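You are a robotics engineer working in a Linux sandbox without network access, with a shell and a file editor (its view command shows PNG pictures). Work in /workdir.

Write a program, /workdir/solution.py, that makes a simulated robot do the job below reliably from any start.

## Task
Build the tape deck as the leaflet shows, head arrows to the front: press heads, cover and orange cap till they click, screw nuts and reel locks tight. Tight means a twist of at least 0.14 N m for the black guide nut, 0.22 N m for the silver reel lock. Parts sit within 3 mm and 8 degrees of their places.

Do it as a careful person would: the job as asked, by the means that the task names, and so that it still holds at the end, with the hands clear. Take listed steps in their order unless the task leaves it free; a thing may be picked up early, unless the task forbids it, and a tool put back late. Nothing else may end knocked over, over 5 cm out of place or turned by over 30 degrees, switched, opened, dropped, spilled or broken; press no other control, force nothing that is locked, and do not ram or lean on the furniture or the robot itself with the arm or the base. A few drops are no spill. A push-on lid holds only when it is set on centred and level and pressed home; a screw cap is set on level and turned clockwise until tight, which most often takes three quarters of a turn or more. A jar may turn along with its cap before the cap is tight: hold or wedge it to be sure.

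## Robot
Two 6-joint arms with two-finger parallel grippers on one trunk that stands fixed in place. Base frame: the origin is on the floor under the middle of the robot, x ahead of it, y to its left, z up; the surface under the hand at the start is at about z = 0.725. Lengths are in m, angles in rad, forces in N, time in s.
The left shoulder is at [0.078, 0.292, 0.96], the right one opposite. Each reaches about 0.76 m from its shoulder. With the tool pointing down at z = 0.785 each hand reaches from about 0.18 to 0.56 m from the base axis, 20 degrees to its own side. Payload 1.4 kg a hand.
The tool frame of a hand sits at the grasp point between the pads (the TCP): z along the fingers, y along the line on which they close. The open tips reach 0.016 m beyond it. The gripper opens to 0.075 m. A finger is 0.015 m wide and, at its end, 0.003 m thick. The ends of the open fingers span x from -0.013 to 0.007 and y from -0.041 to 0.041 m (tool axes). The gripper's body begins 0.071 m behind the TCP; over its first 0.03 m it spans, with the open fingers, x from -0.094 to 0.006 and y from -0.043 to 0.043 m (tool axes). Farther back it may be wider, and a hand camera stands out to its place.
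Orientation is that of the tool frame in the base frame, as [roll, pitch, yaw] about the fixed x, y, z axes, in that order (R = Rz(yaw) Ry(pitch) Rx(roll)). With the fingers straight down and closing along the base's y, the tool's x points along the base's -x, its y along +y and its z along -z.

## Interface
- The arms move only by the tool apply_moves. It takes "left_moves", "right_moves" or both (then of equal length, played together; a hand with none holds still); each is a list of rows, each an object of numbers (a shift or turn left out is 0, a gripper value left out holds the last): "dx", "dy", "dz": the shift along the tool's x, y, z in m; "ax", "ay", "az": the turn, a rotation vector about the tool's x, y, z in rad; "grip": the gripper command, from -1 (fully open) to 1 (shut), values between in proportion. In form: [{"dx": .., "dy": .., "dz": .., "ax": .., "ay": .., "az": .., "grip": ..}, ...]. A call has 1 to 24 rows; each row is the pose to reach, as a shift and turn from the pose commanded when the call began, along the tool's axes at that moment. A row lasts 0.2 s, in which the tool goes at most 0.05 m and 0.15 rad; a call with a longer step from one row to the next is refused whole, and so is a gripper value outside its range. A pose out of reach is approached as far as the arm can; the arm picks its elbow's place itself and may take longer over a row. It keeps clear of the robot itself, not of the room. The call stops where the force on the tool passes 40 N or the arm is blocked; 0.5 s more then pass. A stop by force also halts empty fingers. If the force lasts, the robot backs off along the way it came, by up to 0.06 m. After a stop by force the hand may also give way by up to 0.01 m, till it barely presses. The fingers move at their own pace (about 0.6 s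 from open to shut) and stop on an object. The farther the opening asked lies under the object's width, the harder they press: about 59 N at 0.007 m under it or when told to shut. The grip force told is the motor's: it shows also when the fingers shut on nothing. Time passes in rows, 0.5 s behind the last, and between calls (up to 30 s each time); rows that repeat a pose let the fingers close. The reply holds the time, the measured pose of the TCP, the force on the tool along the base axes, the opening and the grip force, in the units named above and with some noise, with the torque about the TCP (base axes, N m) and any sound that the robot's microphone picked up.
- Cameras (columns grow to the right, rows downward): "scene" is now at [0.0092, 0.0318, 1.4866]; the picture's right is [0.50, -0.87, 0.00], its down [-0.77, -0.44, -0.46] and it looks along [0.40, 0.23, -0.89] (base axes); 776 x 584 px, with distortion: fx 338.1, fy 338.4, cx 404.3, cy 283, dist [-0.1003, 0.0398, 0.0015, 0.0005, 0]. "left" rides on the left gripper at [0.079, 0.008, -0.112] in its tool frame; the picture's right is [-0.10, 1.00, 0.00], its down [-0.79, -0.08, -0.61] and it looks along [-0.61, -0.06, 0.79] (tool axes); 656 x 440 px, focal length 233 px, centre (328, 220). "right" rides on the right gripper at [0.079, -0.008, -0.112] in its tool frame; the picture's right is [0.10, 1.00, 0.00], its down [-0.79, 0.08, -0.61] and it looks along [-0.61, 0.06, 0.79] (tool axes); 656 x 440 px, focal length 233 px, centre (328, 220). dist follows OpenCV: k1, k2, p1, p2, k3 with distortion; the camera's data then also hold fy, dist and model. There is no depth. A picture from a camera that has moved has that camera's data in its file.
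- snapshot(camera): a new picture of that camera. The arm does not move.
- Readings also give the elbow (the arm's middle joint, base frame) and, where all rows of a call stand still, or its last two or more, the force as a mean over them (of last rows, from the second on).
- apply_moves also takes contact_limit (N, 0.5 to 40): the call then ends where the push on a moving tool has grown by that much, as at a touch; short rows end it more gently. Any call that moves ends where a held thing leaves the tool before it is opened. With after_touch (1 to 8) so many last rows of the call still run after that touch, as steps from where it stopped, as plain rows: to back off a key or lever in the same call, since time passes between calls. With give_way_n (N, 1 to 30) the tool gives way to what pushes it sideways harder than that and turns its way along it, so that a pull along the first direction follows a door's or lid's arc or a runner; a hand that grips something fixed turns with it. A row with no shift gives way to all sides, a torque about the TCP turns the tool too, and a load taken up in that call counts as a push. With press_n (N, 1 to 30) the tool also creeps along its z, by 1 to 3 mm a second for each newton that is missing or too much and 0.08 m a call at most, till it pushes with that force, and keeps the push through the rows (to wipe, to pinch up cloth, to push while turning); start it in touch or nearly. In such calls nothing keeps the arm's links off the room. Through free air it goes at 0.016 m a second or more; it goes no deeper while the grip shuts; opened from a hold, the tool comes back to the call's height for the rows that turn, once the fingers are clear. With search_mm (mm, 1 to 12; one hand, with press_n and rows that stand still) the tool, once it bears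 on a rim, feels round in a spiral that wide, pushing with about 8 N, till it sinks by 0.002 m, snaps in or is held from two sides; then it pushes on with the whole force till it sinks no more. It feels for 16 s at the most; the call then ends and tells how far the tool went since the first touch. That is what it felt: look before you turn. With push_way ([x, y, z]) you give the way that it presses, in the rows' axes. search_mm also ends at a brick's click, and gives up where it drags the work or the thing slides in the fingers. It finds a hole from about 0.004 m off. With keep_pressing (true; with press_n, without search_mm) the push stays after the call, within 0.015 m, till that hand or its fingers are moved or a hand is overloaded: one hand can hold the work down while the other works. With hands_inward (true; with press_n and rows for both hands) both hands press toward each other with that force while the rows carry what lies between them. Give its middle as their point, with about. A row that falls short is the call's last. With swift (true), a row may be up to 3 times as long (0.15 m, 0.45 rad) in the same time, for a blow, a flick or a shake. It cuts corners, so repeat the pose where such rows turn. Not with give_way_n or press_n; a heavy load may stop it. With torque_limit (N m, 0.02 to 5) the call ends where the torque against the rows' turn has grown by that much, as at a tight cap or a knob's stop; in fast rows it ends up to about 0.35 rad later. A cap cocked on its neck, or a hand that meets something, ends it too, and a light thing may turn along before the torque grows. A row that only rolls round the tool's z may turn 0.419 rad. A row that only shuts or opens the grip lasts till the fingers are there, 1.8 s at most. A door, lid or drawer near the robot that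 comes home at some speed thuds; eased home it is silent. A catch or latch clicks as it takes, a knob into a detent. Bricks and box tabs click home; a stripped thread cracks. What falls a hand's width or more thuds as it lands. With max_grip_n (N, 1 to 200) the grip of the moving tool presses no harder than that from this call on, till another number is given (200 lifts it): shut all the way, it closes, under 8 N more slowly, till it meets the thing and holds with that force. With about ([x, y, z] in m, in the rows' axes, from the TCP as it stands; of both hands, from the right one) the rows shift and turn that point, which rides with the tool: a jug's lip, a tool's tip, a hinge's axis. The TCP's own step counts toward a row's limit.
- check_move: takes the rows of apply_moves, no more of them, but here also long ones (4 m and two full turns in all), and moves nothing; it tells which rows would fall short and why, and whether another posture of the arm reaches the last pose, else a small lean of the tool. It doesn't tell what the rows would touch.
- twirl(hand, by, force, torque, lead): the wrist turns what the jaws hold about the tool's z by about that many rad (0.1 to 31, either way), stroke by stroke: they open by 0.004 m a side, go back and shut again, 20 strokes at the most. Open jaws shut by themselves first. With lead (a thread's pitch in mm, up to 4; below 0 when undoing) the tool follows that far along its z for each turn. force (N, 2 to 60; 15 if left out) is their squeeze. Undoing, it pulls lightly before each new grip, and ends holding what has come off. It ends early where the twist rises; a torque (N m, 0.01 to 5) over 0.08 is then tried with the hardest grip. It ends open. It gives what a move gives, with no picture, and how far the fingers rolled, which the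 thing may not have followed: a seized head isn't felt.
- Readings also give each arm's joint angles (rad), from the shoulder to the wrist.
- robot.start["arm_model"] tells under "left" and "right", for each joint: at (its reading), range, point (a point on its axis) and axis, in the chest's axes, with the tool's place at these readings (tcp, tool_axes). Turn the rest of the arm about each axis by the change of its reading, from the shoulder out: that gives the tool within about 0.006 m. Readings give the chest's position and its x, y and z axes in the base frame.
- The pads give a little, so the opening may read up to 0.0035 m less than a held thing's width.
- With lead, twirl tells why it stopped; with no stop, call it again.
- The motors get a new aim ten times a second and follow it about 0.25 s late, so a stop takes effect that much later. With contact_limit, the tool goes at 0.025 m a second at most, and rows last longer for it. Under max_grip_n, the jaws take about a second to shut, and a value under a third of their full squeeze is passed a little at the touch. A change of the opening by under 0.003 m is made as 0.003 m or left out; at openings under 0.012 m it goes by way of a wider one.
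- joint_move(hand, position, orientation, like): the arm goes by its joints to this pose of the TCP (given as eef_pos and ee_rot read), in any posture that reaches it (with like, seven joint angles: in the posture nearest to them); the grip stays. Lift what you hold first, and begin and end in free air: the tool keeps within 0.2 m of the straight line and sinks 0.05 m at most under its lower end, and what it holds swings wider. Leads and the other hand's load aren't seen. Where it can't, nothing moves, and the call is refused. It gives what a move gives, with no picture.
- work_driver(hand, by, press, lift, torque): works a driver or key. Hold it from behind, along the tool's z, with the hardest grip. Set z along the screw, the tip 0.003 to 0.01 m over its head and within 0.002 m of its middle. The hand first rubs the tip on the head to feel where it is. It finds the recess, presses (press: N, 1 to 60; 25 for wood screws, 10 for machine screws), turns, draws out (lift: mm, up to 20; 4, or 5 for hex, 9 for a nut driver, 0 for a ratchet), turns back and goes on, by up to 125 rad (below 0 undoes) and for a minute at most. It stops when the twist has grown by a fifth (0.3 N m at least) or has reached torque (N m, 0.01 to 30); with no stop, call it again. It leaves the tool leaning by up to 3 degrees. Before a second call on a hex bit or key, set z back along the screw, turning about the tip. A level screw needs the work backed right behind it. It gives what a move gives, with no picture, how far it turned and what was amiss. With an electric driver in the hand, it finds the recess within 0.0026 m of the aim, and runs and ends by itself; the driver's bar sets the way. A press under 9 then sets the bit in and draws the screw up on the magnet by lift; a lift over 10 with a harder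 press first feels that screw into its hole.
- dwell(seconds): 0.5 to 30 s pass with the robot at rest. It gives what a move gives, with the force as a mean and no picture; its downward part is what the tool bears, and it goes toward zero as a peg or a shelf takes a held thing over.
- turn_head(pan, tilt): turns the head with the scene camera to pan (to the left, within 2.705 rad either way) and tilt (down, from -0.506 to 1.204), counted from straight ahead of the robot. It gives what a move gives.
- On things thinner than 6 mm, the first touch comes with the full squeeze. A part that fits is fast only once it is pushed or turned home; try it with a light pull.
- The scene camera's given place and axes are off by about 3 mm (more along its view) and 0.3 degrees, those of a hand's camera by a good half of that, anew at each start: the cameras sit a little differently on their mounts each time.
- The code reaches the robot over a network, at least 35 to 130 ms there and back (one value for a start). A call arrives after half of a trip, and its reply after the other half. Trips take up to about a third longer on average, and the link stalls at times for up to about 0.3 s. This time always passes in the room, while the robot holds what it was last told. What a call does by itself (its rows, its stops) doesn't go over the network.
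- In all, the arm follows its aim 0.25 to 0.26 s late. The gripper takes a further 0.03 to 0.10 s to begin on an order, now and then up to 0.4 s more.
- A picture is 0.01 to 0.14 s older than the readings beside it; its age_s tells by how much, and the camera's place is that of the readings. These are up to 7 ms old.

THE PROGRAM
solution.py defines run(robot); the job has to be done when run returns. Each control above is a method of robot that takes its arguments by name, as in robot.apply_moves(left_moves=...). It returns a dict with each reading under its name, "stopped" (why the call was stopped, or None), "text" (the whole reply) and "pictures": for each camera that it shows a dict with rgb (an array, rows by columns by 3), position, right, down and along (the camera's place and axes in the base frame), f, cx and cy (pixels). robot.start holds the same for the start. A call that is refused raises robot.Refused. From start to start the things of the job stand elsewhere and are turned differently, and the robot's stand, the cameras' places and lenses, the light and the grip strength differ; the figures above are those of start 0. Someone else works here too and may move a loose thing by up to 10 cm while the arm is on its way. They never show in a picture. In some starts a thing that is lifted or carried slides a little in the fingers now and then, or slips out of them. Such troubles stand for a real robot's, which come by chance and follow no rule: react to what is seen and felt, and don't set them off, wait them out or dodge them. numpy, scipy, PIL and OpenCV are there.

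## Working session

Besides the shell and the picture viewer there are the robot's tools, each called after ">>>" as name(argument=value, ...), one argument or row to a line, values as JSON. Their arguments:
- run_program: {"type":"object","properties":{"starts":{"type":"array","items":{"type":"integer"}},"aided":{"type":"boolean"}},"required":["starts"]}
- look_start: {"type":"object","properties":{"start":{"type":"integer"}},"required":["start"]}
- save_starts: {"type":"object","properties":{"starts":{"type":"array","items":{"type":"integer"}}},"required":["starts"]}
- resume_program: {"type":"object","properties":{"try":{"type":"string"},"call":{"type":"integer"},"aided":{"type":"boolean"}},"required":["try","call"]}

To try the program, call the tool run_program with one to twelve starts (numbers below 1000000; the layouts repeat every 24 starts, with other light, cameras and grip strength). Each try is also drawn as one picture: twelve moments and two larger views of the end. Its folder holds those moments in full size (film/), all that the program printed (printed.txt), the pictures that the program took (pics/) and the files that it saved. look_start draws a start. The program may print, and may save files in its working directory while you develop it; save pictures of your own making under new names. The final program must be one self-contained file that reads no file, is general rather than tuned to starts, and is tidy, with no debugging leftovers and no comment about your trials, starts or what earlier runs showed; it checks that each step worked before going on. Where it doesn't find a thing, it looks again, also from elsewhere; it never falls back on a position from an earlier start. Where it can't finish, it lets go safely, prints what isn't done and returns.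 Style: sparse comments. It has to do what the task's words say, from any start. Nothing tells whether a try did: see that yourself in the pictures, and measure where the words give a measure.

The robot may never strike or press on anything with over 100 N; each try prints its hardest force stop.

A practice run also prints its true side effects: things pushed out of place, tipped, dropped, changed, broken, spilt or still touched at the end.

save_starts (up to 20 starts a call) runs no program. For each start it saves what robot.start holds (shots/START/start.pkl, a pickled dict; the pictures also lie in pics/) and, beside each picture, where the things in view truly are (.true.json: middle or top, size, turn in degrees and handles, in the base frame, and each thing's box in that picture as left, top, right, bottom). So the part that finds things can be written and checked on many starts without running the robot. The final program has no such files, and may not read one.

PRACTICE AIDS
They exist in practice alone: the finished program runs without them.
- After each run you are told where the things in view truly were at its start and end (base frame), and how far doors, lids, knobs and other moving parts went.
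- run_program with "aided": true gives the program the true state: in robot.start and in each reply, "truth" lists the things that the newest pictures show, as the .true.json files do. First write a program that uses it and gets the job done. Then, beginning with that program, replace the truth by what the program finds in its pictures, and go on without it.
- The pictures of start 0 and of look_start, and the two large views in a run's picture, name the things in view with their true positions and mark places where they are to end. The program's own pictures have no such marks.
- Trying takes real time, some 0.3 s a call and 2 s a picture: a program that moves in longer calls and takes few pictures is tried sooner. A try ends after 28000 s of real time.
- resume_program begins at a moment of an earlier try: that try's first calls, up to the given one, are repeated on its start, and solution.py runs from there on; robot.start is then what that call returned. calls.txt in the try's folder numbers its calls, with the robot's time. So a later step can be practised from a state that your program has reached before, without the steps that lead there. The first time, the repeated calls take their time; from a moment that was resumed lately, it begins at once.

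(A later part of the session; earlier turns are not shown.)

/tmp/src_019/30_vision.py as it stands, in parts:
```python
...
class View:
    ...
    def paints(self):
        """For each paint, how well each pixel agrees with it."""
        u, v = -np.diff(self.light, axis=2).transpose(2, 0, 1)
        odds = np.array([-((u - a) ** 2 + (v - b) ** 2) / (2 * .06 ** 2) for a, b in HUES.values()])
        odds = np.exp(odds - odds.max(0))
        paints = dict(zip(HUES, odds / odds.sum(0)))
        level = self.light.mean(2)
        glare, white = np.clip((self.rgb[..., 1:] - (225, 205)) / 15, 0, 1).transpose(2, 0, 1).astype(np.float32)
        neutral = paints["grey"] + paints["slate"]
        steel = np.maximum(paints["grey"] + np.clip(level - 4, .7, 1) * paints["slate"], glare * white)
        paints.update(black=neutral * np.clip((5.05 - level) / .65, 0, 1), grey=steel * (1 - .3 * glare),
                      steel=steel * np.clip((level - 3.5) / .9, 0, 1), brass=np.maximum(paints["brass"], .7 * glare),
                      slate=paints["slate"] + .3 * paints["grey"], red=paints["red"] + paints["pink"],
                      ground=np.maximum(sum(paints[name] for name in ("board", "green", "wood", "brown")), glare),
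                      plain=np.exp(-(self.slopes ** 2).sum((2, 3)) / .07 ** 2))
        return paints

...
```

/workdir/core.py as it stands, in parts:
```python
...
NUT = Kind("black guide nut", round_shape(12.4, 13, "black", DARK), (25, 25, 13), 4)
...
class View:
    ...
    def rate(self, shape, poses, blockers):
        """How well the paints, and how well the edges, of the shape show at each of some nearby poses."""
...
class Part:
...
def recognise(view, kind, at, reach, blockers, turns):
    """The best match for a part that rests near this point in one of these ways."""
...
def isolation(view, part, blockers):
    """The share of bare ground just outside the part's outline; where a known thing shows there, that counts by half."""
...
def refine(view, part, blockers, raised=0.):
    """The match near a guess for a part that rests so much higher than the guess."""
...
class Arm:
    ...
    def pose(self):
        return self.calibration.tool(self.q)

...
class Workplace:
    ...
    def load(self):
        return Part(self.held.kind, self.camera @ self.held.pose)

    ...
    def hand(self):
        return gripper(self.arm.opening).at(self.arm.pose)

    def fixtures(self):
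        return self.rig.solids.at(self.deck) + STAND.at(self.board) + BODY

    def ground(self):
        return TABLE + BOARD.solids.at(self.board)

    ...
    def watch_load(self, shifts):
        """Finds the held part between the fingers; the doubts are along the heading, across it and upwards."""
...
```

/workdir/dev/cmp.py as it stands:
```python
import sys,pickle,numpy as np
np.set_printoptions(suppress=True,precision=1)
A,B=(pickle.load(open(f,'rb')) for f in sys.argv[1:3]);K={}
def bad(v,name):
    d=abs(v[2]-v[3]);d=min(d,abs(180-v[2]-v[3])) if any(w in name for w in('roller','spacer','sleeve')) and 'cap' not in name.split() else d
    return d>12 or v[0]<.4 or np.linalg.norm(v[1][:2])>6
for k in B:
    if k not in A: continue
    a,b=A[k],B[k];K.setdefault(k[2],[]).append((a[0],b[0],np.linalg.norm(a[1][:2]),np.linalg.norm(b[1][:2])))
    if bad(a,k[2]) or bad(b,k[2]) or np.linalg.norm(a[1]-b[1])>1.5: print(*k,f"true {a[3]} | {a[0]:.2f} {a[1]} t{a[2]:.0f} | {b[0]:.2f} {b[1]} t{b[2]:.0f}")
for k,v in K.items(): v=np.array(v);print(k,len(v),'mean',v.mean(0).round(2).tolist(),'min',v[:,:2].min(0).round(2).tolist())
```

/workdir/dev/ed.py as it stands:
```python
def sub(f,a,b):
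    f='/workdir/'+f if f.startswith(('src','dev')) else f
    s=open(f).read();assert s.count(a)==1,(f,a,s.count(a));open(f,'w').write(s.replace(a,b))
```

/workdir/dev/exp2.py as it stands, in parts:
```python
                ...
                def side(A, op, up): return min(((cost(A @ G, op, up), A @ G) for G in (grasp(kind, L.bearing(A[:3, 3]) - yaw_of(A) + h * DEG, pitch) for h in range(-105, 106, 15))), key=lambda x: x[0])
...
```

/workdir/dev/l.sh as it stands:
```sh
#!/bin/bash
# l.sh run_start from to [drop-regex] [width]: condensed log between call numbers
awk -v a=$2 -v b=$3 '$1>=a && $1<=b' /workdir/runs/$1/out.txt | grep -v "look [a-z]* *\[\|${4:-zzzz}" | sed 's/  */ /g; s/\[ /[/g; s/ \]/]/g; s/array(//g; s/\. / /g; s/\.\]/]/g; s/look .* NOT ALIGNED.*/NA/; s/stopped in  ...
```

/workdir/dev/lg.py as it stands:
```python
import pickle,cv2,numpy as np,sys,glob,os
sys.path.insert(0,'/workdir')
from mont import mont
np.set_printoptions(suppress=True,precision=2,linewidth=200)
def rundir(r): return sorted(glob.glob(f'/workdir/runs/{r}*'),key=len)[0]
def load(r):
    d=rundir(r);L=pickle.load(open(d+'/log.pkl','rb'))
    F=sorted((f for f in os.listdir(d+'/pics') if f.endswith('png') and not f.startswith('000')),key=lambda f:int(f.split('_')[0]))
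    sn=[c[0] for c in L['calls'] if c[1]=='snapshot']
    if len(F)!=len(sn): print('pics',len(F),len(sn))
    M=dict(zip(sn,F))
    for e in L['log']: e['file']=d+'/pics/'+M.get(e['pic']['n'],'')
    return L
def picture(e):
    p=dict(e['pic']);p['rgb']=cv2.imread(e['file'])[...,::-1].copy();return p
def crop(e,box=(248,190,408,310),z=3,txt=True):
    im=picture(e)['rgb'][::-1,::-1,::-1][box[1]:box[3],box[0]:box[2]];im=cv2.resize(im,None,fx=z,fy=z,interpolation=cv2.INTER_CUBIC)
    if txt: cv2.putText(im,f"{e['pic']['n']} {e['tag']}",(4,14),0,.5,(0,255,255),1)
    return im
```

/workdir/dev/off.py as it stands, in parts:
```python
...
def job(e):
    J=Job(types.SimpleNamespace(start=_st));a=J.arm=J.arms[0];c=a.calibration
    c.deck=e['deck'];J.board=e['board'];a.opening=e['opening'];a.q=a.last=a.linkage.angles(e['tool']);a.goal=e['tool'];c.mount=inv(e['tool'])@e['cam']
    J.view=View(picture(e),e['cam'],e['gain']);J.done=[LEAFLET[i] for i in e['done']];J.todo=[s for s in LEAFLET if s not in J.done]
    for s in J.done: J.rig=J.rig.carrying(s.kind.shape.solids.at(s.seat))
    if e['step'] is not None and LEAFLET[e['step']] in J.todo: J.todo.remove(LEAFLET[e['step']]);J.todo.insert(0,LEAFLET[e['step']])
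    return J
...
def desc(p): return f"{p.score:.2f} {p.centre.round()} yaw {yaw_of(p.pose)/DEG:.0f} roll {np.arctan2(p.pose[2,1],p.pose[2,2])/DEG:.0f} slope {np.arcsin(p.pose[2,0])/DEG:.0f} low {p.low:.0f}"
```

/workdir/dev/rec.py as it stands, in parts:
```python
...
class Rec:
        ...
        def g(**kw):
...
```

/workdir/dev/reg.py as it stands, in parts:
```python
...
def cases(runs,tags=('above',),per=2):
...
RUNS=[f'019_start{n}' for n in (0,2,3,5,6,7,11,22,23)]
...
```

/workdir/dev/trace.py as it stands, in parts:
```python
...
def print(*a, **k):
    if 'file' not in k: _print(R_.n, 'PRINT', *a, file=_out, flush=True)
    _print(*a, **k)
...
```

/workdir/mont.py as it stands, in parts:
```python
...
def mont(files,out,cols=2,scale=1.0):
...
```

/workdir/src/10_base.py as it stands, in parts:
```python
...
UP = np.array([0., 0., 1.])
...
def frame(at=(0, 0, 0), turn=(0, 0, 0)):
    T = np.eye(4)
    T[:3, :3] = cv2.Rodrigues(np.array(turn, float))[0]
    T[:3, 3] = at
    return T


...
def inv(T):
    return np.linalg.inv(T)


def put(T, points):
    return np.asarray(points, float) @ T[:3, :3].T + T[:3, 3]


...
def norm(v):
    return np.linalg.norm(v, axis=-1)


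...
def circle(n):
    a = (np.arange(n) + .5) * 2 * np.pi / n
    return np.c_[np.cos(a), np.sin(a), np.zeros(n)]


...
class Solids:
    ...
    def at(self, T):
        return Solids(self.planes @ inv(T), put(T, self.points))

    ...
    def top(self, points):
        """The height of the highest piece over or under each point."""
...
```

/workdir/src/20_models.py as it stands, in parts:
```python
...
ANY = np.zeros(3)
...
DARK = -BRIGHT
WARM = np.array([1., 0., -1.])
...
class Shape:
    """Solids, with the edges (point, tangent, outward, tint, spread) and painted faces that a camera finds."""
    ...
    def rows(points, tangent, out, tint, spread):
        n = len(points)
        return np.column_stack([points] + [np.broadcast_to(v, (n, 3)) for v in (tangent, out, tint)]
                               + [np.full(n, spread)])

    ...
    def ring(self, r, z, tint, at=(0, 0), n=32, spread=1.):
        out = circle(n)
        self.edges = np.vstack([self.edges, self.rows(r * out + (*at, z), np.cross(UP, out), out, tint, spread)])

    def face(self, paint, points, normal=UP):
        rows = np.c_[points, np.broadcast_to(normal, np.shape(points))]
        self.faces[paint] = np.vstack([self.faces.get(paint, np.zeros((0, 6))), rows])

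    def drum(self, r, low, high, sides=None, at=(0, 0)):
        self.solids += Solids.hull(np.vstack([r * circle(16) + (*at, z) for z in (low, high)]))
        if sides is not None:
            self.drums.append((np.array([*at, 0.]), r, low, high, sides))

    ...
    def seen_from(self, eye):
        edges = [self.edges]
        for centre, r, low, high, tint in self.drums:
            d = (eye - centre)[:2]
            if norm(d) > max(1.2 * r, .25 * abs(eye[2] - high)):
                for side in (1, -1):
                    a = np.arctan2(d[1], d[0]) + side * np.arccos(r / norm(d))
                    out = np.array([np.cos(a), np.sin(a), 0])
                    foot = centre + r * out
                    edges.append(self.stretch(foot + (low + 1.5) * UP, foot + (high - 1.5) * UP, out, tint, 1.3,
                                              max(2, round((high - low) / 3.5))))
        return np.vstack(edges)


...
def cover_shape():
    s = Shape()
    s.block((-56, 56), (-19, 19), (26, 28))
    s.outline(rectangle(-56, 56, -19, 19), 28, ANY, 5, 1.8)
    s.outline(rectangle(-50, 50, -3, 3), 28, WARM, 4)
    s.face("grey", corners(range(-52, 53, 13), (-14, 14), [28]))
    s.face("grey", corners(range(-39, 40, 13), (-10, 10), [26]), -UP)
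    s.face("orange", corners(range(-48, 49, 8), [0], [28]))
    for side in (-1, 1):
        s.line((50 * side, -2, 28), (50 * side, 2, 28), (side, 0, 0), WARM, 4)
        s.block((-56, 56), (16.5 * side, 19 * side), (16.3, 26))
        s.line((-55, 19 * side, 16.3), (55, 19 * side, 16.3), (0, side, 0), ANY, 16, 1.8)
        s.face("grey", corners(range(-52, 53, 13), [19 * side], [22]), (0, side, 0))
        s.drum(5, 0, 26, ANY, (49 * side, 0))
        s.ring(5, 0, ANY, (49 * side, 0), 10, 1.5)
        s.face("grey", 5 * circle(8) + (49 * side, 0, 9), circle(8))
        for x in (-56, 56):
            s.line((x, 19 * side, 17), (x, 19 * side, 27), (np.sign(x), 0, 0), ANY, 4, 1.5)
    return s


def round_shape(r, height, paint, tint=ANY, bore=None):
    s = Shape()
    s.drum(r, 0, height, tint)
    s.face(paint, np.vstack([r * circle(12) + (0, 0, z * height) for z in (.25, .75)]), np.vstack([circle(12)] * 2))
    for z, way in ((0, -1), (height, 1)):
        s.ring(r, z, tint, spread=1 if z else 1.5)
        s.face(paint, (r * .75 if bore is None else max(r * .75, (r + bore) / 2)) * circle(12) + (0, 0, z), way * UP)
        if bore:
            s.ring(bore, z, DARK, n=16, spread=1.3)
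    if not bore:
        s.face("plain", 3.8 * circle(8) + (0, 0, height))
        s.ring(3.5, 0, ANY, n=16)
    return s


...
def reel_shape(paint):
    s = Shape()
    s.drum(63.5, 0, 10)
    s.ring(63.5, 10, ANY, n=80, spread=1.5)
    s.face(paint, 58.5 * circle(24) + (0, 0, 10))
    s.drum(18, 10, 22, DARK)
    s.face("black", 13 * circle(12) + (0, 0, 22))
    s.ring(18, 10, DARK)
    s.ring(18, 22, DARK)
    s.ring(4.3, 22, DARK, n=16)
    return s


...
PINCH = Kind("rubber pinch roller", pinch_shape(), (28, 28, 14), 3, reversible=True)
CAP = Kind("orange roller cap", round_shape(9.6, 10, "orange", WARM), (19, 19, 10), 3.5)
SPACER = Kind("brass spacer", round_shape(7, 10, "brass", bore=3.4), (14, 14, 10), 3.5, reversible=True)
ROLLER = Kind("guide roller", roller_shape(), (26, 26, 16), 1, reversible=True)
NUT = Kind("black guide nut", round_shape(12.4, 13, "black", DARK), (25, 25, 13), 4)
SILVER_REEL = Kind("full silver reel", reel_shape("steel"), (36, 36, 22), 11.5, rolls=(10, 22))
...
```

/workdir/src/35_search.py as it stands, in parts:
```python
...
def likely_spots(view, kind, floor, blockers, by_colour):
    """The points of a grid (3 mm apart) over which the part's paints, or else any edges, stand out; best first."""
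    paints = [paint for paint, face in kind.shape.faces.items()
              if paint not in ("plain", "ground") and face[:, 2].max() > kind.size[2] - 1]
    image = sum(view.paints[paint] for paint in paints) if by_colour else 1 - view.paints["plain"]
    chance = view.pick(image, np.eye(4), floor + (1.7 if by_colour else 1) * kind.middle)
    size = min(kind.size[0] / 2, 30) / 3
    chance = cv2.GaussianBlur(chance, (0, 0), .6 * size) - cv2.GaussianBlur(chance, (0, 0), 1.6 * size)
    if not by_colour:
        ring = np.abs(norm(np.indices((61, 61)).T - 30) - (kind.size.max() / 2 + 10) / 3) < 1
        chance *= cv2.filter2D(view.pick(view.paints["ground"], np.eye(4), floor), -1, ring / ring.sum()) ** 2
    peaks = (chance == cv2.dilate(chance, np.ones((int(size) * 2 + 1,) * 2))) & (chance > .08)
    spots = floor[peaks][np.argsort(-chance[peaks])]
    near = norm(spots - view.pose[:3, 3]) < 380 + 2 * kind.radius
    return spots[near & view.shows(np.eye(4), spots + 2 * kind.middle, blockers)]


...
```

View /workdir/v/a.png

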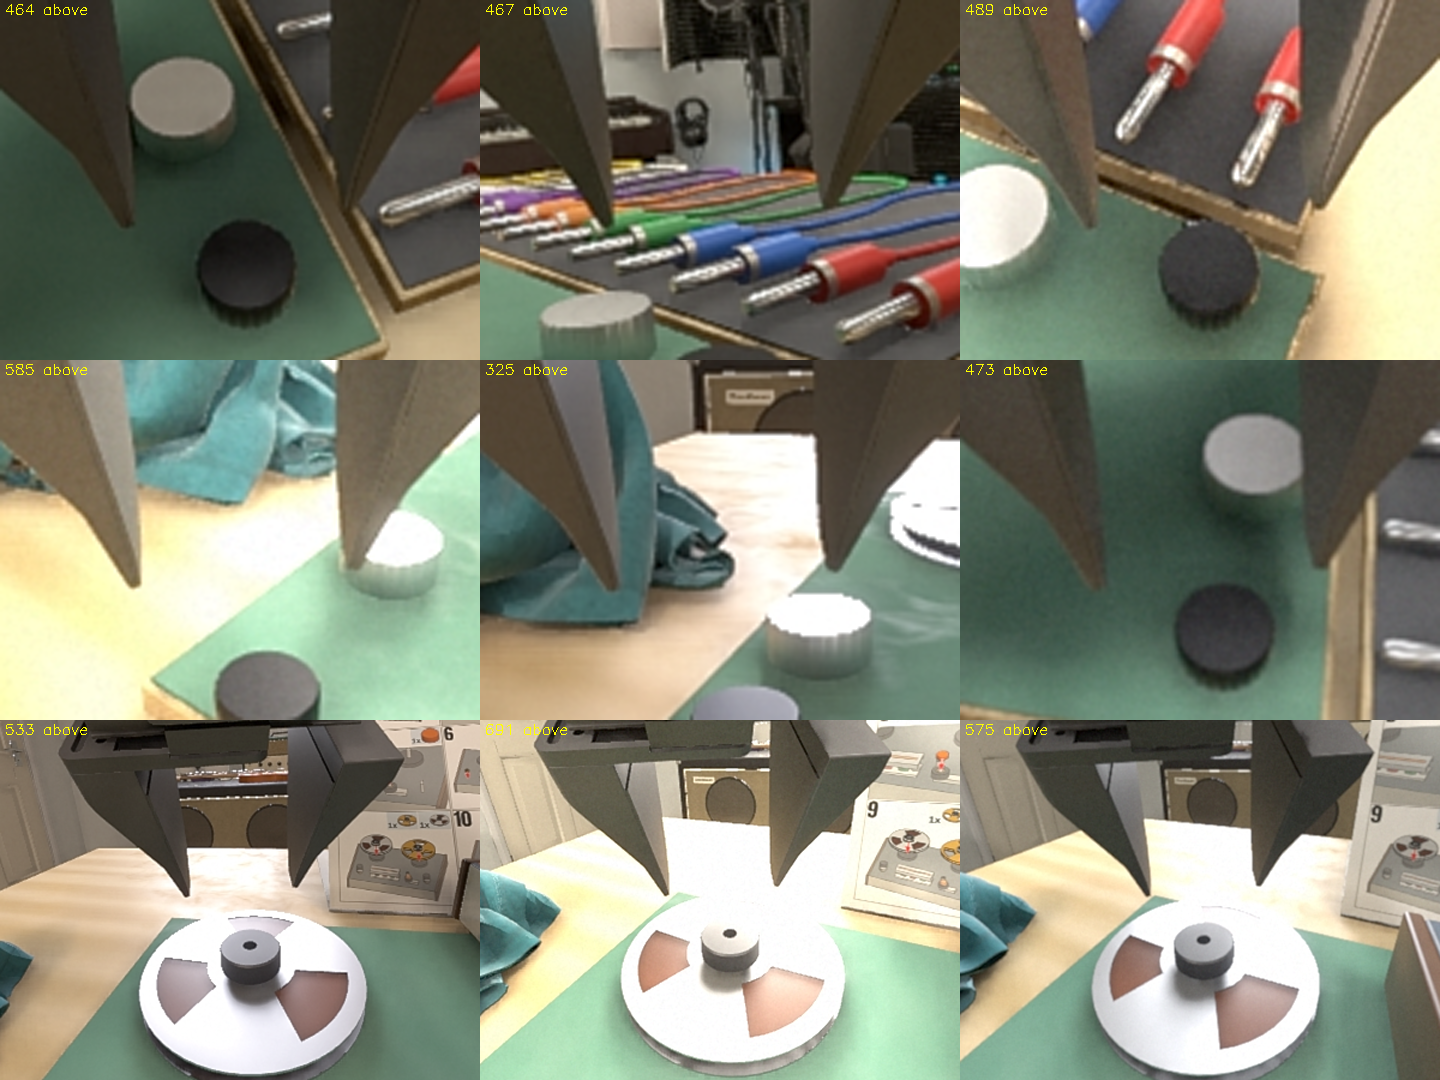

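```bash
cd /workdir && python - <<'E'
import sys;sys.path.insert(0,'dev')
from ed import sub
f='src/20_models.py'
sub(f,'''            d = (eye - centre)[:2]
''','''            d = (eye - centre)[:2]
            if tint.any():  # a tint holds only where the rim is a contour
                out = circle(32)
                for z, way, spread in ((low, -1, 1.5), (high, 1, 1)):
                    contour = (out[:, :2] @ d > r) != (way * (eye[2] - z) > 0)
                    edges.append(self.rows(centre + r * out + z * UP, np.cross(UP, out), out, tint, spread)[contour])
''')
sub(f,'''        s.ring(r, z, tint, spread=1 if z else 1.5)
''','''        if not tint.any():
            s.ring(r, z, ANY, spread=1 if z else 1.5)
''')
sub(f,'''    s.face("black", 13 * circle(12) + (0, 0, 22))
    s.ring(18, 10, DARK)
    s.ring(18, 22, DARK)
''','''    s.face("black", 13 * circle(12) + (0, 0, 22))
    s.face("black", 18 * circle(24) + (0, 0, 16), circle(24))
''')
sub(f,'''        s.drum(5, 0, 26, ANY, (49 * side, 0))
        s.ring(5, 0, ANY, (49 * side, 0), 10, 1.5)
        s.face("grey", 5 * circle(8) + (49 * side, 0, 9), circle(8))
''','''        s.drum(6.1, 0, 26, ANY, (49 * side, 0))
        s.ring(6.1, 0, ANY, (49 * side, 0), 10, 1.5)
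        s.face("grey", 6.1 * circle(8) + (49 * side, 0, 9), circle(8))
''')
f='src/30_vision.py'
sub(f,'np.clip((5.05 - level) / .65, 0, 1)','np.clip((5.05 - level) / .65, .25, 1)')
sub(f,'plain=np.exp(','plain=.4 + .6 * np.exp(')
sub('src/35_search.py','else 1 - view.paints["plain"]','else (1 - view.paints["plain"]) / .6')
E
./build.sh; python dev/reg.py /tmp/r1.pkl nut reel pinch; python dev/cmp.py /tmp/r0.pkl /tmp/r1.pkl | cut -c1-120
```

```text
start0 575 full silver reel true 0 | 0.31 [0.4 1.5 3.8] t0 | 0.60 [0.4 1.5 3.8] t0
start0 635 empty gold reel true 0 | 0.00 [ 3.  -2.   1.1] t0 | 0.00 [ 3.  -2.   1.1] t0
start0 759 silver reel lock true 0 | 0.61 [-0.9  7.7  2.3] t0 | 0.64 [-0.9  7.7  2.3] t0
start0 868 silver reel lock true 0 | 0.51 [ 0.4  9.8 -0.4] t0 | 0.51 [ 0.4  9.8 -0.4] t0
start2 574 empty gold reel true 12 | 0.00 [  3.   -2.  -75.4] t0 | 0.00 [  3.   -2.  -75.4] t0
start2 613 silver reel lock true 0 | 0.31 [ 0.8 -0.9  1.2] t0 | 0.32 [ 0.8 -0.9  1.2] t0
start2 693 silver reel lock true 0 | 0.36 [ 1.6 -4.1 -1.8] t0 | 0.36 [ 1.6 -4.1 -1.8] t0
start2 961 silver reel lock true 0 | 0.00 [  3.   -2.  -82.7] t0 | 0.00 [  3.   -2.  -82.7] t0
start3 829 empty gold reel true 12 | 0.00 [  3.   -2.  -73.9] t0 | 0.00 [  3.   -2.  -73.9] t0
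start3 989 silver reel lock true 0 | 0.67 [ 3.   9.8 -3. ] t0 | 0.69 [ 3.   9.8 -3. ] t0
start5 524 empty gold reel true 0 | 0.38 [-4.2  1.6  3.1] t0 | 0.37 [-4.2  1.6  3.1] t0
start5 544 silver reel lock true 0 | 0.30 [-1.4  4.2  0.2] t0 | 0.30 [-1.4  4.2  0.2] t0
start5 547 silver reel lock true 0 | 0.47 [ 0.8 -6.2  0.5] t0 | 0.47 [ 0.8 -6.2  0.5] t0
start6 464 black guide nut true 0 | 0.60 [ 0.9 -1.1  0.6] t180 | 0.83 [ 0.7 -1.   0.5] t0
start6 467 black guide nut true 0 | 0.36 [-1.2 -1.5  5.5] t90 | 0.51 [ 2.9 -4.5  0.8] t0
start6 705 empty gold reel true 0 | 0.00 [ 3.  -2.   1.7] t0 | 0.00 [ 3.  -2.   1.7] t0
start7 620 empty gold reel true 0 | 0.84 [ 4.3 -4.9  3.6] t0 | 0.91 [ 4.3 -4.9  3.6] t0
start7 662 empty gold reel true 0 | 0.37 [  7.3 -12.   -1.7] t0 | 0.44 [  7.3 -12.   -1.7] t0
start22 489 black guide nut true 0 | 0.82 [-2.9 -2.2  6. ] t30 | 0.80 [-2.  -3.3  0.4] t0
start22 585 black guide nut true 0 | 0.79 [-3.9  0.8  5.6] t47 | 0.91 [ 0.4  3.9 -0.2] t0
start22 691 full silver reel true 0 | 0.28 [1.9 2.4 3. ] t0 | 0.45 [1.9 2.4 3. ] t0
start22 726 full silver reel true 0 | 0.28 [1.7 2.1 2.5] t0 | 0.46 [1.7 2.  2.6] t0
start22 922 silver reel lock true 0 | 0.81 [-1.2 -6.5 -0.5] t0 | 0.81 [-1.2 -6.5 -0.5] t0
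start23 180 rubber pinch roller true 0 | 0.95 [-2.1 -6.5  0.6] t0 | 0.95 [-2.1 -6.5  0.6] t0
start23 325 black guide nut true 0 | 0.20 [-2.1  3.3  6.7] t90 | 0.41 [-2.1  3.3  6.7] t90
start23 439 black guide nut true 0 | 0.60 [-2.3 -7.2 -0.1] t0 | 0.94 [-2.3 -7.2 -0.1] t0
start23 533 full silver reel true 0 | 0.19 [2.4 1.1 2.4] t0 | 0.70 [2.3 1.2 2.4] t0
start23 565 full silver reel true 0 | 0.19 [2.5 1.  2.4] t0 | 0.70 [2.5 1.  2.4] t0
start23 2267 empty gold reel true 0 | 0.79 [ 5.1 -3.9  5.5] t1 | 0.89 [ 5.1 -3.8  5.4] t1
start23 2291 silver reel lock true 0 | 0.75 [  5.9 -11.1  -2.3] t0 | 0.75 [  5.9 -11.1  -2.3] t0
rubber pinch roller 9 mean [0.94, 0.94, 1.98, 1.98] min [0.83, 0.83]
black guide nut 28 mean [0.67, 0.89, 2.18, 2.28] min [0.2, 0.41]
full silver reel 11 mean [0.55, 0.77, 2.38, 2.38] min [0.19, 0.45]
empty gold reel 15 mean [0.55, 0.59, 4.4, 4.4] min [0.0, 0.0]
silver reel lock 19 mean [0.59, 0.59, 4.92, 4.92] min [0.0, 0.0]
```

```bash
cd /workdir && cat > /tmp/c1.py <<'E'
import sys;sys.path.insert(0,'/workdir/dev')
from reg import *
ims=[]
for r,e,kind,p,t in cases(['019_start23','019_start6','019_start22']):
    if (r[9:],e['pic']['n']) in (('23',325),('6',467),('22',691)):
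        J=job(e);spot=np.r_[p[:2],737];B=J.hand()+J.fixtures();f=recognise(J.view,kind,spot,12,B,kind.standing)
        print(e['pic']['n'],desc(f),J.view.rate(kind.shape,f.pose[None],B),isolation(J.view,f,B));ims.append(at(e,f.centre,[f],size=40 if kind is NUT else 90,px=480))
mont(ims,'/workdir/v/a.png',3)
E
python /tmp/c1.py
```

```text
325 0.21 [453. 545. 744.] yaw -0 roll -0 slope 0 low 737 (array([0.64]), array([0.38])) 0.8742623
467 0.51 [395.  -4. 744.] yaw 0 roll 0 slope -0 low 737 (array([0.56]), array([0.81])) 0.88393694
691 0.45 [606. 592. 749.] yaw -0 roll 0 slope 0 low 737 (array([0.75]), array([0.63])) 0.9735673
```

View /workdir/v/a.png

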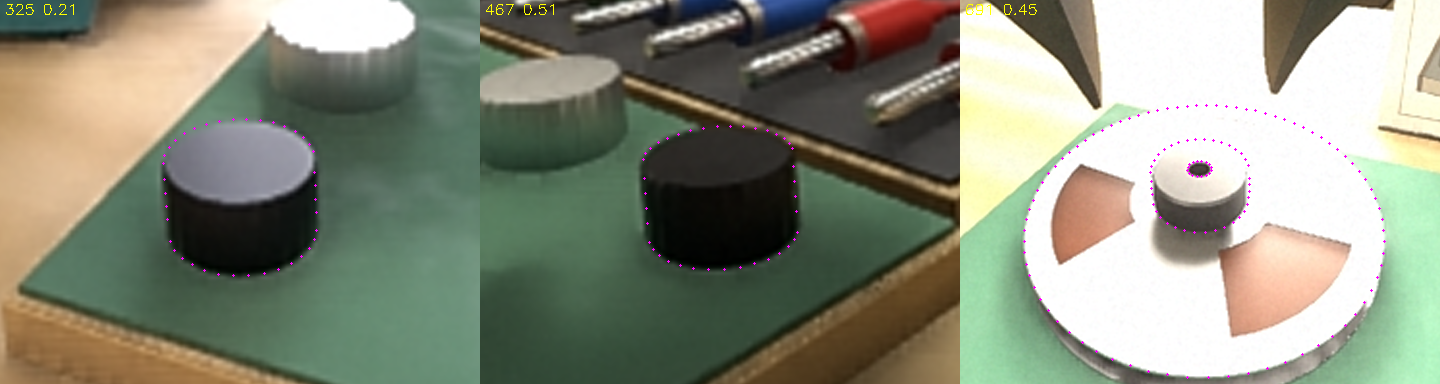

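```bash
cd /workdir && python - <<'E'
import sys;sys.path.insert(0,'dev')
from ed import sub
f='src/20_models.py'
sub(f,'''    def drum(self, r, low, high, sides=None, at=(0, 0)):
''','''    def drum(self, r, low, high, sides=None, at=(0, 0), rims=False):
        """Its edges are its sides, if they have a tint, and with rims those parts of them that are contours."""
''')
sub(f,'r, low, high, sides))','r, low, high, sides, rims))')
sub(f,'for centre, r, low, high, tint in self.drums:','for centre, r, low, high, tint, rims in self.drums:')
sub(f,'''            if tint.any():  # a tint holds only where the rim is a contour
''','''            if rims:
''')
sub(f,'''    s.drum(r, 0, height, tint)
''','''    s.drum(r, 0, height, tint, rims=paint in ("black", "orange") and not bore)
''')
sub(f,'if not tint.any():\n            s.ring(r','if bore or paint == "steel":\n            s.ring(r')
sub(f,'s.drum(18, 10, 22, DARK)','s.drum(18, 10, 22, DARK, rims=True)')
sub(f,'round_shape(12.4, 13, "black", DARK)','round_shape(12.4, 13, "black")')
E
./build.sh; python dev/reg.py /tmp/r2.pkl nut ; python dev/cmp.py /tmp/r1.pkl /tmp/r2.pkl | cut -c1-120
cat > /tmp/c2.py <<'E'
import sys;sys.path.insert(0,'/workdir/dev')
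from reg import *
out={}
for r,e,kind,p,t in cases(RUNS,('pick',),3):
    if t['tilt']>10 or kind.turns or (sys.argv[1:] and not any(w in kind.name for w in sys.argv[1:])): continue
    J=job(e);B=J.hand()+J.fixtures();spot=np.r_[p[:2],J.ground().top(p[None])[0]]
    f=recognise(J.view,kind,spot,10,B,kind.standing);g=refine(J.view,Part(kind,frame((2,-1.5,0))@f.pose),B)
    out.setdefault(kind.name,[]).append((J.view.rate(kind.shape,g.pose[None],B)[1][0],norm(g.centre-f.centre),r[9:],e['pic']['n']))
for k,v in out.items(): print(k,len(v),round(np.mean([x[0] for x in v]),2),[(round(float(a),2),round(float(b),1),c,d) for a,b,c,d in v if a<.45 or b>.7])
E
python /tmp/c2.py
```

```text
start23 325 black guide nut true 0 | 0.41 [-2.1  3.3  6.7] t90 | 0.54 [3.3 5.8 0.8] t0
start23 439 black guide nut true 0 | 0.94 [-2.3 -7.2 -0.1] t0 | 0.94 [-2.3 -7.2 -0.1] t0
black guide nut 28 mean [0.89, 0.9, 2.28, 2.38] min [0.41, 0.52]
capstan sleeve 20 0.63 [(0.61, 1.8, '0', 166), (0.63, 1.7, '0', 168), (0.0, 2.5, '3', 134), (0.0, 2.5, '3', 136), (0.57, 0.8, '5', 139), (0.71, 0.7, '11', 233)]
rubber pinch roller 23 0.84 []
brass spacer 40 0.83 [(0.78, 0.9, '23', 232)]
guide roller 40 0.74 [(0.88, 0.9, '0', 347), (0.73, 0.9, '2', 305), (0.68, 1.2, '11', 377), (0.75, 0.9, '22', 472), (0.64, 1.1, '23', 281)]
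black guide nut 47 0.87 [(0.78, 1.2, '6', 475), (0.75, 1.0, '6', 477), (0.99, 0.7, '11', 494), (0.92, 0.8, '23', 329), (0.97, 1.6, '23', 441)]
full silver reel 18 0.85 []
empty gold reel 17 0.91 [(0.67, 6.7, '3', 787), (0.66, 1.9, '23', 2269)]
silver reel lock 39 0.73 [(0.0, 2.5, '2', 824), (0.0, 2.5, '2', 826), (0.0, 2.5, '2', 863), (0.86, 1.0, '5', 549)]
```

```bash
cd /workdir && python - <<'E'
import sys;sys.path.insert(0,'dev')
from ed import sub
f='src/20_models.py'
sub(f,'''def round_shape(r, height, paint, tint=ANY, bore=None):
    s = Shape()
    s.drum(r, 0, height, tint, rims=paint in ("black", "orange") and not bore)
''','''def round_shape(r, height, paint, tint=ANY, bore=None, faint=False):
    """With faint, its ends hardly stand out from its side."""
    s = Shape()
    s.drum(r, 0, height, tint, rims=faint)
''')
sub(f,'if bore or paint == "steel":','if not faint:')
sub(f,'"orange", WARM)','"orange", WARM, faint=True)')
sub(f,'round_shape(12.4, 13, "black")','round_shape(12.4, 13, "black", faint=True)')
E
./build.sh; dev/l.sh 019_start0 205 232 | head -30; cat > /tmp/c3.py <<'E'
import sys;sys.path.insert(0,'/workdir/dev')
from off import *
ims=[]
for r in ('019_start0','019_start22','019_start11'):
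    L=load(r);E=[e for e in L['log'] if e['step']==6];P=[e for e in E if e['tag']=='pick' and not e['held']][-1];H=[e for e in E if e['held'] and 'taken' in e]
    J=job(P);B=J.hand()+J.fixtures();c=H[0]['cam']@H[0]['held'][1]
    f=refine(J.view,Part(CAP,frame((*c[:2,3],737))),B);ims.append(at(P,f.centre,[f],35,320));print(desc(f),c[:3,3])
    taken=inv(H[0]['cam'])@f.pose
    for k,e in enumerate(H[:3]):
        J=job(e);J.held=Part(CAP,taken);J.taken=taken;J.watch_load((1.5,.6,.5) if k==0 else (.6,.4,.6))
        if k==0: taken=J.held.pose
        print('  ',e['pic']['n'],round(J.held.score,2),J.load.centre-Part(CAP,e['cam']@e['held'][1]).centre,J.load.centre-put(e['cam']@taken,CAP.middle));ims.append(at(e,J.load.centre,[J.load],35,320))
mont(ims,'/workdir/v/a.png',4)
E
python /tmp/c3.py
```

```text
206 SITS 0.64 [0.3 0 0.6] 0 truth ([1., -0., -0]), 89, 0)
206 == 6 orange roller cap clock 366.9 cpu 22
208 inspect 0.76 moved [-3.3 -1.4 -0.1] tilt 0 
208 plan True [450 506 742] pitch 0 take 20 37 [31 59 -23 -39 -4 3] place 34 37 [-13 37 -1 -38 -4 1]
210 feel 737.0 corr [0.1 -0.3 -0.9] tips 0.27 Fz 3.8 mount [1 0.7 1.5] deck 785.31 1.08
210 between 0.45 tilt 0 miss [-2.1 -0.5 3]
212 between 0.4 tilt 0 miss [-0.4 0.5 0.5]
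215 between 0.45 tilt 0 miss [-0 -0 -0.1]
217 load 0.17 ch [-0.1 0.2 -0] tilt 0
217 picked 17.8 tips 2.35
219 load 0.38 ch [-0 0.2 -0.1] tilt 1 off [-1.9 0.4 36.1]
221 load 0.33 ch [0 -0 0] tilt 1 off [-2.8 1.6 11]
223 load 0.4 ch [-0 0 -0] tilt 1 off [1.2 -0.2 13.8]
225 load 0.39 ch [0.1 -0 0] tilt 1 off [0.4 0.1 13.3]
226 PECK 3 [0 0] depth 1.27 off [1.6 -0.7] F [1.3 0.1 3.5] tilt 1
229 CLICK False 3 '' [8.8 0.1 -0.8]
231 load 0.36 ch [1.2 -0.4 0] tilt 1 off [1.8 -0.7 15]
0.00 [449. 505. 742.] yaw 0 roll 0 slope 0 low 737 [448.8  505.35 737.03]
   217 0.31 [1.29 0.75 4.56] [ 0.  0. -0.]
   219 0.58 [ 1.37 -0.48  4.4 ] [-0.2   0.14 -0.22]
   221 0.81 [ 1.46 -0.46  4.43] [-0.08  0.13 -0.15]
0.00 [450. 560. 742.] yaw -0 roll 0 slope -0 low 737 [450.04 559.58 741.23]
   199 0.65 [ 2.15  1.9  -4.03] [0. 0. 0.]
   201 0.88 [ 0.32  2.94 -4.  ] [-0.13  0.04 -0.07]
   203 0.74 [ 0.47  2.98 -3.96] [-0.08 -0.01 -0.09]
0.90 [438. 568. 742.] yaw -0 roll 0 slope 0 low 737 [438.68 568.01 736.64]
   289 0.9 [-0.35  0.14  0.06] [0. 0. 0.]
   291 0.8 [-0.32  0.15  0.01] [ 0.12 -0.06 -0.11]
   293 0.7 [-0.35  0.14  0.01] [ 0.12  0.07 -0.02]
```

View /workdir/v/a.png

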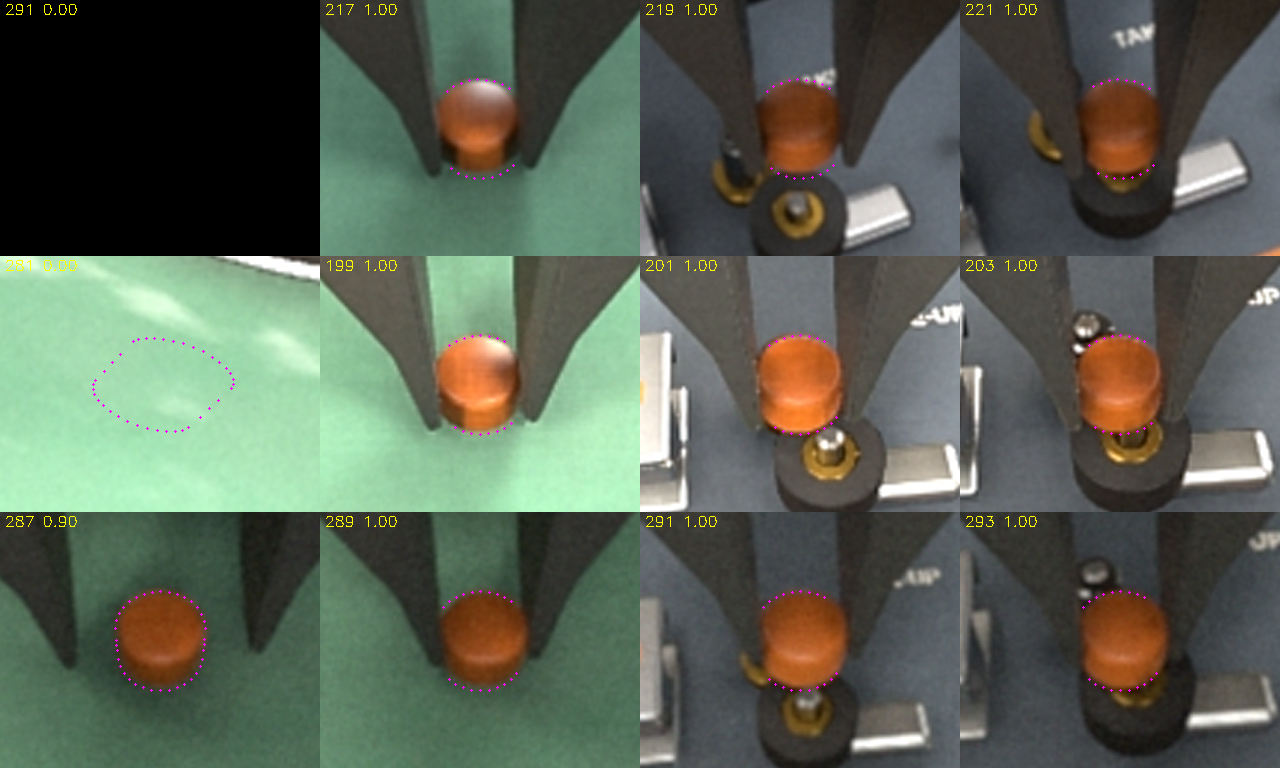

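```bash
cd /workdir && cat > /tmp/c4.py <<'E'
import sys;sys.path.insert(0,'/workdir/dev')
from off import *
for r in RUNS if 0 else [f'019_start{n}' for n in (0,22,2,5,6,7,23)]:
    L=load(r);E=[e for e in L['log'] if e['step']==6];H=[e for e in E if e['held']]
    if not H: continue
    c=H[0]['cam']@H[0]['held'][1];s=r[9:]+': '
    for e in [e for e in E if e['tag']=='pick' and e['pic']['n']<H[0]['pic']['n']]:
        J=job(e);B=J.hand()+J.fixtures();f=recognise(J.view,CAP,np.r_[c[:2,3],737],10,B,CAP.standing)
        G=[refine(J.view,Part(CAP,frame((*(3*d[:2]),0))@f.pose),B) for d in circle(6)]
        s+=f" {f.score:.2f} old-{norm(f.pose[:2,3]-c[:2,3]):.1f} max{max(norm(g.centre-f.centre) for g in G):.1f} |"
    print(s)
E
python /tmp/c4.py
```

```text
0:  0.74 old-5.2 max0.4 | 0.69 old-4.4 max0.5 | 0.73 old-4.6 max0.4 |
22:  0.66 old-4.8 max0.4 | 0.58 old-3.7 max0.3 |
2:  0.85 old-0.3 max0.5 | 0.87 old-0.5 max0.5 |
5:  0.95 old-0.8 max0.5 | 0.91 old-0.7 max0.4 | 0.90 old-0.5 max0.5 |
6:  0.72 old-0.5 max0.5 | 0.79 old-0.8 max0.4 | 0.77 old-0.4 max0.5 |
7:  0.90 old-1.9 max0.5 | 0.92 old-2.1 max0.5 |
23:  0.74 old-0.9 max0.5 | 0.72 old-0.6 max0.5 |
```

```bash
cd /workdir && dev/l.sh 019_start3 118 215 | head -60; python dev/show.py wide 019_start3 120 123 126 129 132 134 136 141 146
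```

```text
119 inspect None at [356 207 737] was 0.34 
121x 121 inspect None at [452 43 748] was 0.34 
124 inspect 0.34 moved [8 -10.9 1.5] t-e [289.1 -165.5 4.8] tilt 0/43 
127 inspect None at [366 261 737] was 0.34 
130x 130 inspect None at [491 -3 747] was 0.57 
132x 132 inspect 0.48 moved [2.8 3.1 0.1] t-e [7.3 1.5 -5.7] tilt 0/0 
132 plan False [648 94 748] pitch 40 take 96 30 [-19 68 -36 -70 -0 7] place 31 30 [43 28 56 -121 8 17]
134x 134 between blind t-e [7.3 1.5 -5.7] tilt 0/0 miss [-1.1 -0.5 -1.3]
136x 136 between blind t-e [7.3 1.5 -5.7] tilt 0/0 miss [-0.9 0.5 -1.1]
139x 139 between blind t-e [56.2 -5.3 -23.3] tilt 90/0 miss [-0.9 0.5 -0.4]
142x 142 between blind t-e [56.2 -5.3 -23.3] tilt 90/0 miss [-0.6 0.2 -1.6]
144x 144 between blind t-e [56.2 -5.3 -23.3] tilt 90/0 miss [-0.7 -0.3 -1.6]
146x 146 between blind t-e [56.2 -5.3 -23.3] tilt 90/0 miss [-0.9 0.1 -0.9]
149x 149 between blind t-e [56.2 -5.3 -23.3] tilt 90/0 miss [-1.9 0.2 0.4]
150 PRINT capstan sleeve: the fingers do not get a good hold of it
150 RESUME
153 SITS 0.07 [0.1 -0 5] 0 truth ([251.5, -125.9, -76.5]), -177, 90)
155x 155 inspect None at [648 94 748] was 0.48 
158 inspect None at [414 542 750] was 0.41 
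161 inspect None at [409 53 747] was 0.40 
163 inspect None at [400 66 750] was 0.40 
163 GIVEUP 0.37 [735 -79 738] 0
165x 165 inspect 0.39 moved [6 0.2 -1.3] t-e [39.1 0.1 -18.1] tilt 90/90 
165 plan False [665 88 743] pitch 40 take 63 30 [-21 78 -54 -60 13 23] place 28 30 [-32 53 20 -35 15 -18]
167x 167 between 0.32 t-e [39.6 1 -17.5] tilt 90/90 miss [-5.1 1.1 -9.5]
169x 169 between 0.29 t-e [40.6 1.2 -17.5] tilt 90/90 miss [-5.9 1.1 -9.2]
171x 171 between 0.3 t-e [40 1.5 -17.9] tilt 90/90 miss [-6 1.1 -9.3]
173x 173 between 0.28 t-e [39.8 1.7 -17.7] tilt 90/90 miss [-5.7 1 -9.3]
176x 176 between 0.34 t-e [40.1 1.6 -17.7] tilt 90/90 miss [-6.4 0.2 -8.8]
178x 178 between 0.33 t-e [40.9 1.2 -17.7] tilt 90/90 miss [-4.8 -2.2 -7.7]
180x 180 between 0.32 t-e [40.7 1.5 -18] tilt 90/90 miss [-4.1 -2.2 -8.6]
182x 182 between 0.27 t-e [39.7 1.5 -18.1] tilt 90/90 miss [-3.6 -2.2 -8.8]
185x 185 between 0.32 t-e [38.7 1.4 -18.1] tilt 90/90 miss [-3.5 -1.9 -8.3]
187x 187 between 0.35 t-e [37 1.6 -18.4] tilt 90/90 miss [-1.7 -2.2 -8.7]
189x 189 between 0.4 t-e [36.2 2.2 -17.4] tilt 90/90 miss [-2.2 -2.8 -7.4]
191x 191 between 0.34 t-e [36.3 2.3 -17.4] tilt 90/90 miss [-2.3 -2.6 -6.7]
194x 194 between 0.36 t-e [35.9 2 -18.2] tilt 90/90 miss [-2.3 -2.2 -7]
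196x 196 between 0.3 t-e [34.8 2.1 -17.7] tilt 90/90 miss [-1.4 -2.5 -6.8]
198x 198 between 0.31 t-e [32.4 1.9 -17.9] tilt 90/90 miss [0.9 -2.4 -7.6]
200x 200 between 0.35 t-e [32.2 2 -17.3] tilt 90/90 miss [1.4 -2.5 -7.6]
201 PRINT capstan sleeve: the fingers do not get a good hold of it
201 RESUME
204 SITS 0.07 [0.1 -0 4.8] 0 truth ([251.4, -125.9, -76.7]), -177, 90)
206x 206 inspect 0.57 moved [8.5 -1.2 0.1] t-e [30.7 1.3 -18.3] tilt 90/90 
206 plan False [673 87 743] pitch 50 take 55 24 [-22 70 -33 -83 16 21] place 29 30 [-39 57 11 -28 11 -12]
208x 208 between 0.2 t-e [28.2 0.5 -17.6] tilt 90/90 miss [-2.9 2.5 -32.8]
210x 210 between 0.66 t-e [25.2 0.6 -16.8] tilt 90/90 miss [-2.8 3.8 -35.4]
212x 212 PRINT capstan sleeve: it is not between the fingers
212 RESUME
215 SITS 0.08 [0.1 -0.1 4.9] 0 truth ([251.4, -125.9, -76.7]), -177, 90)
```

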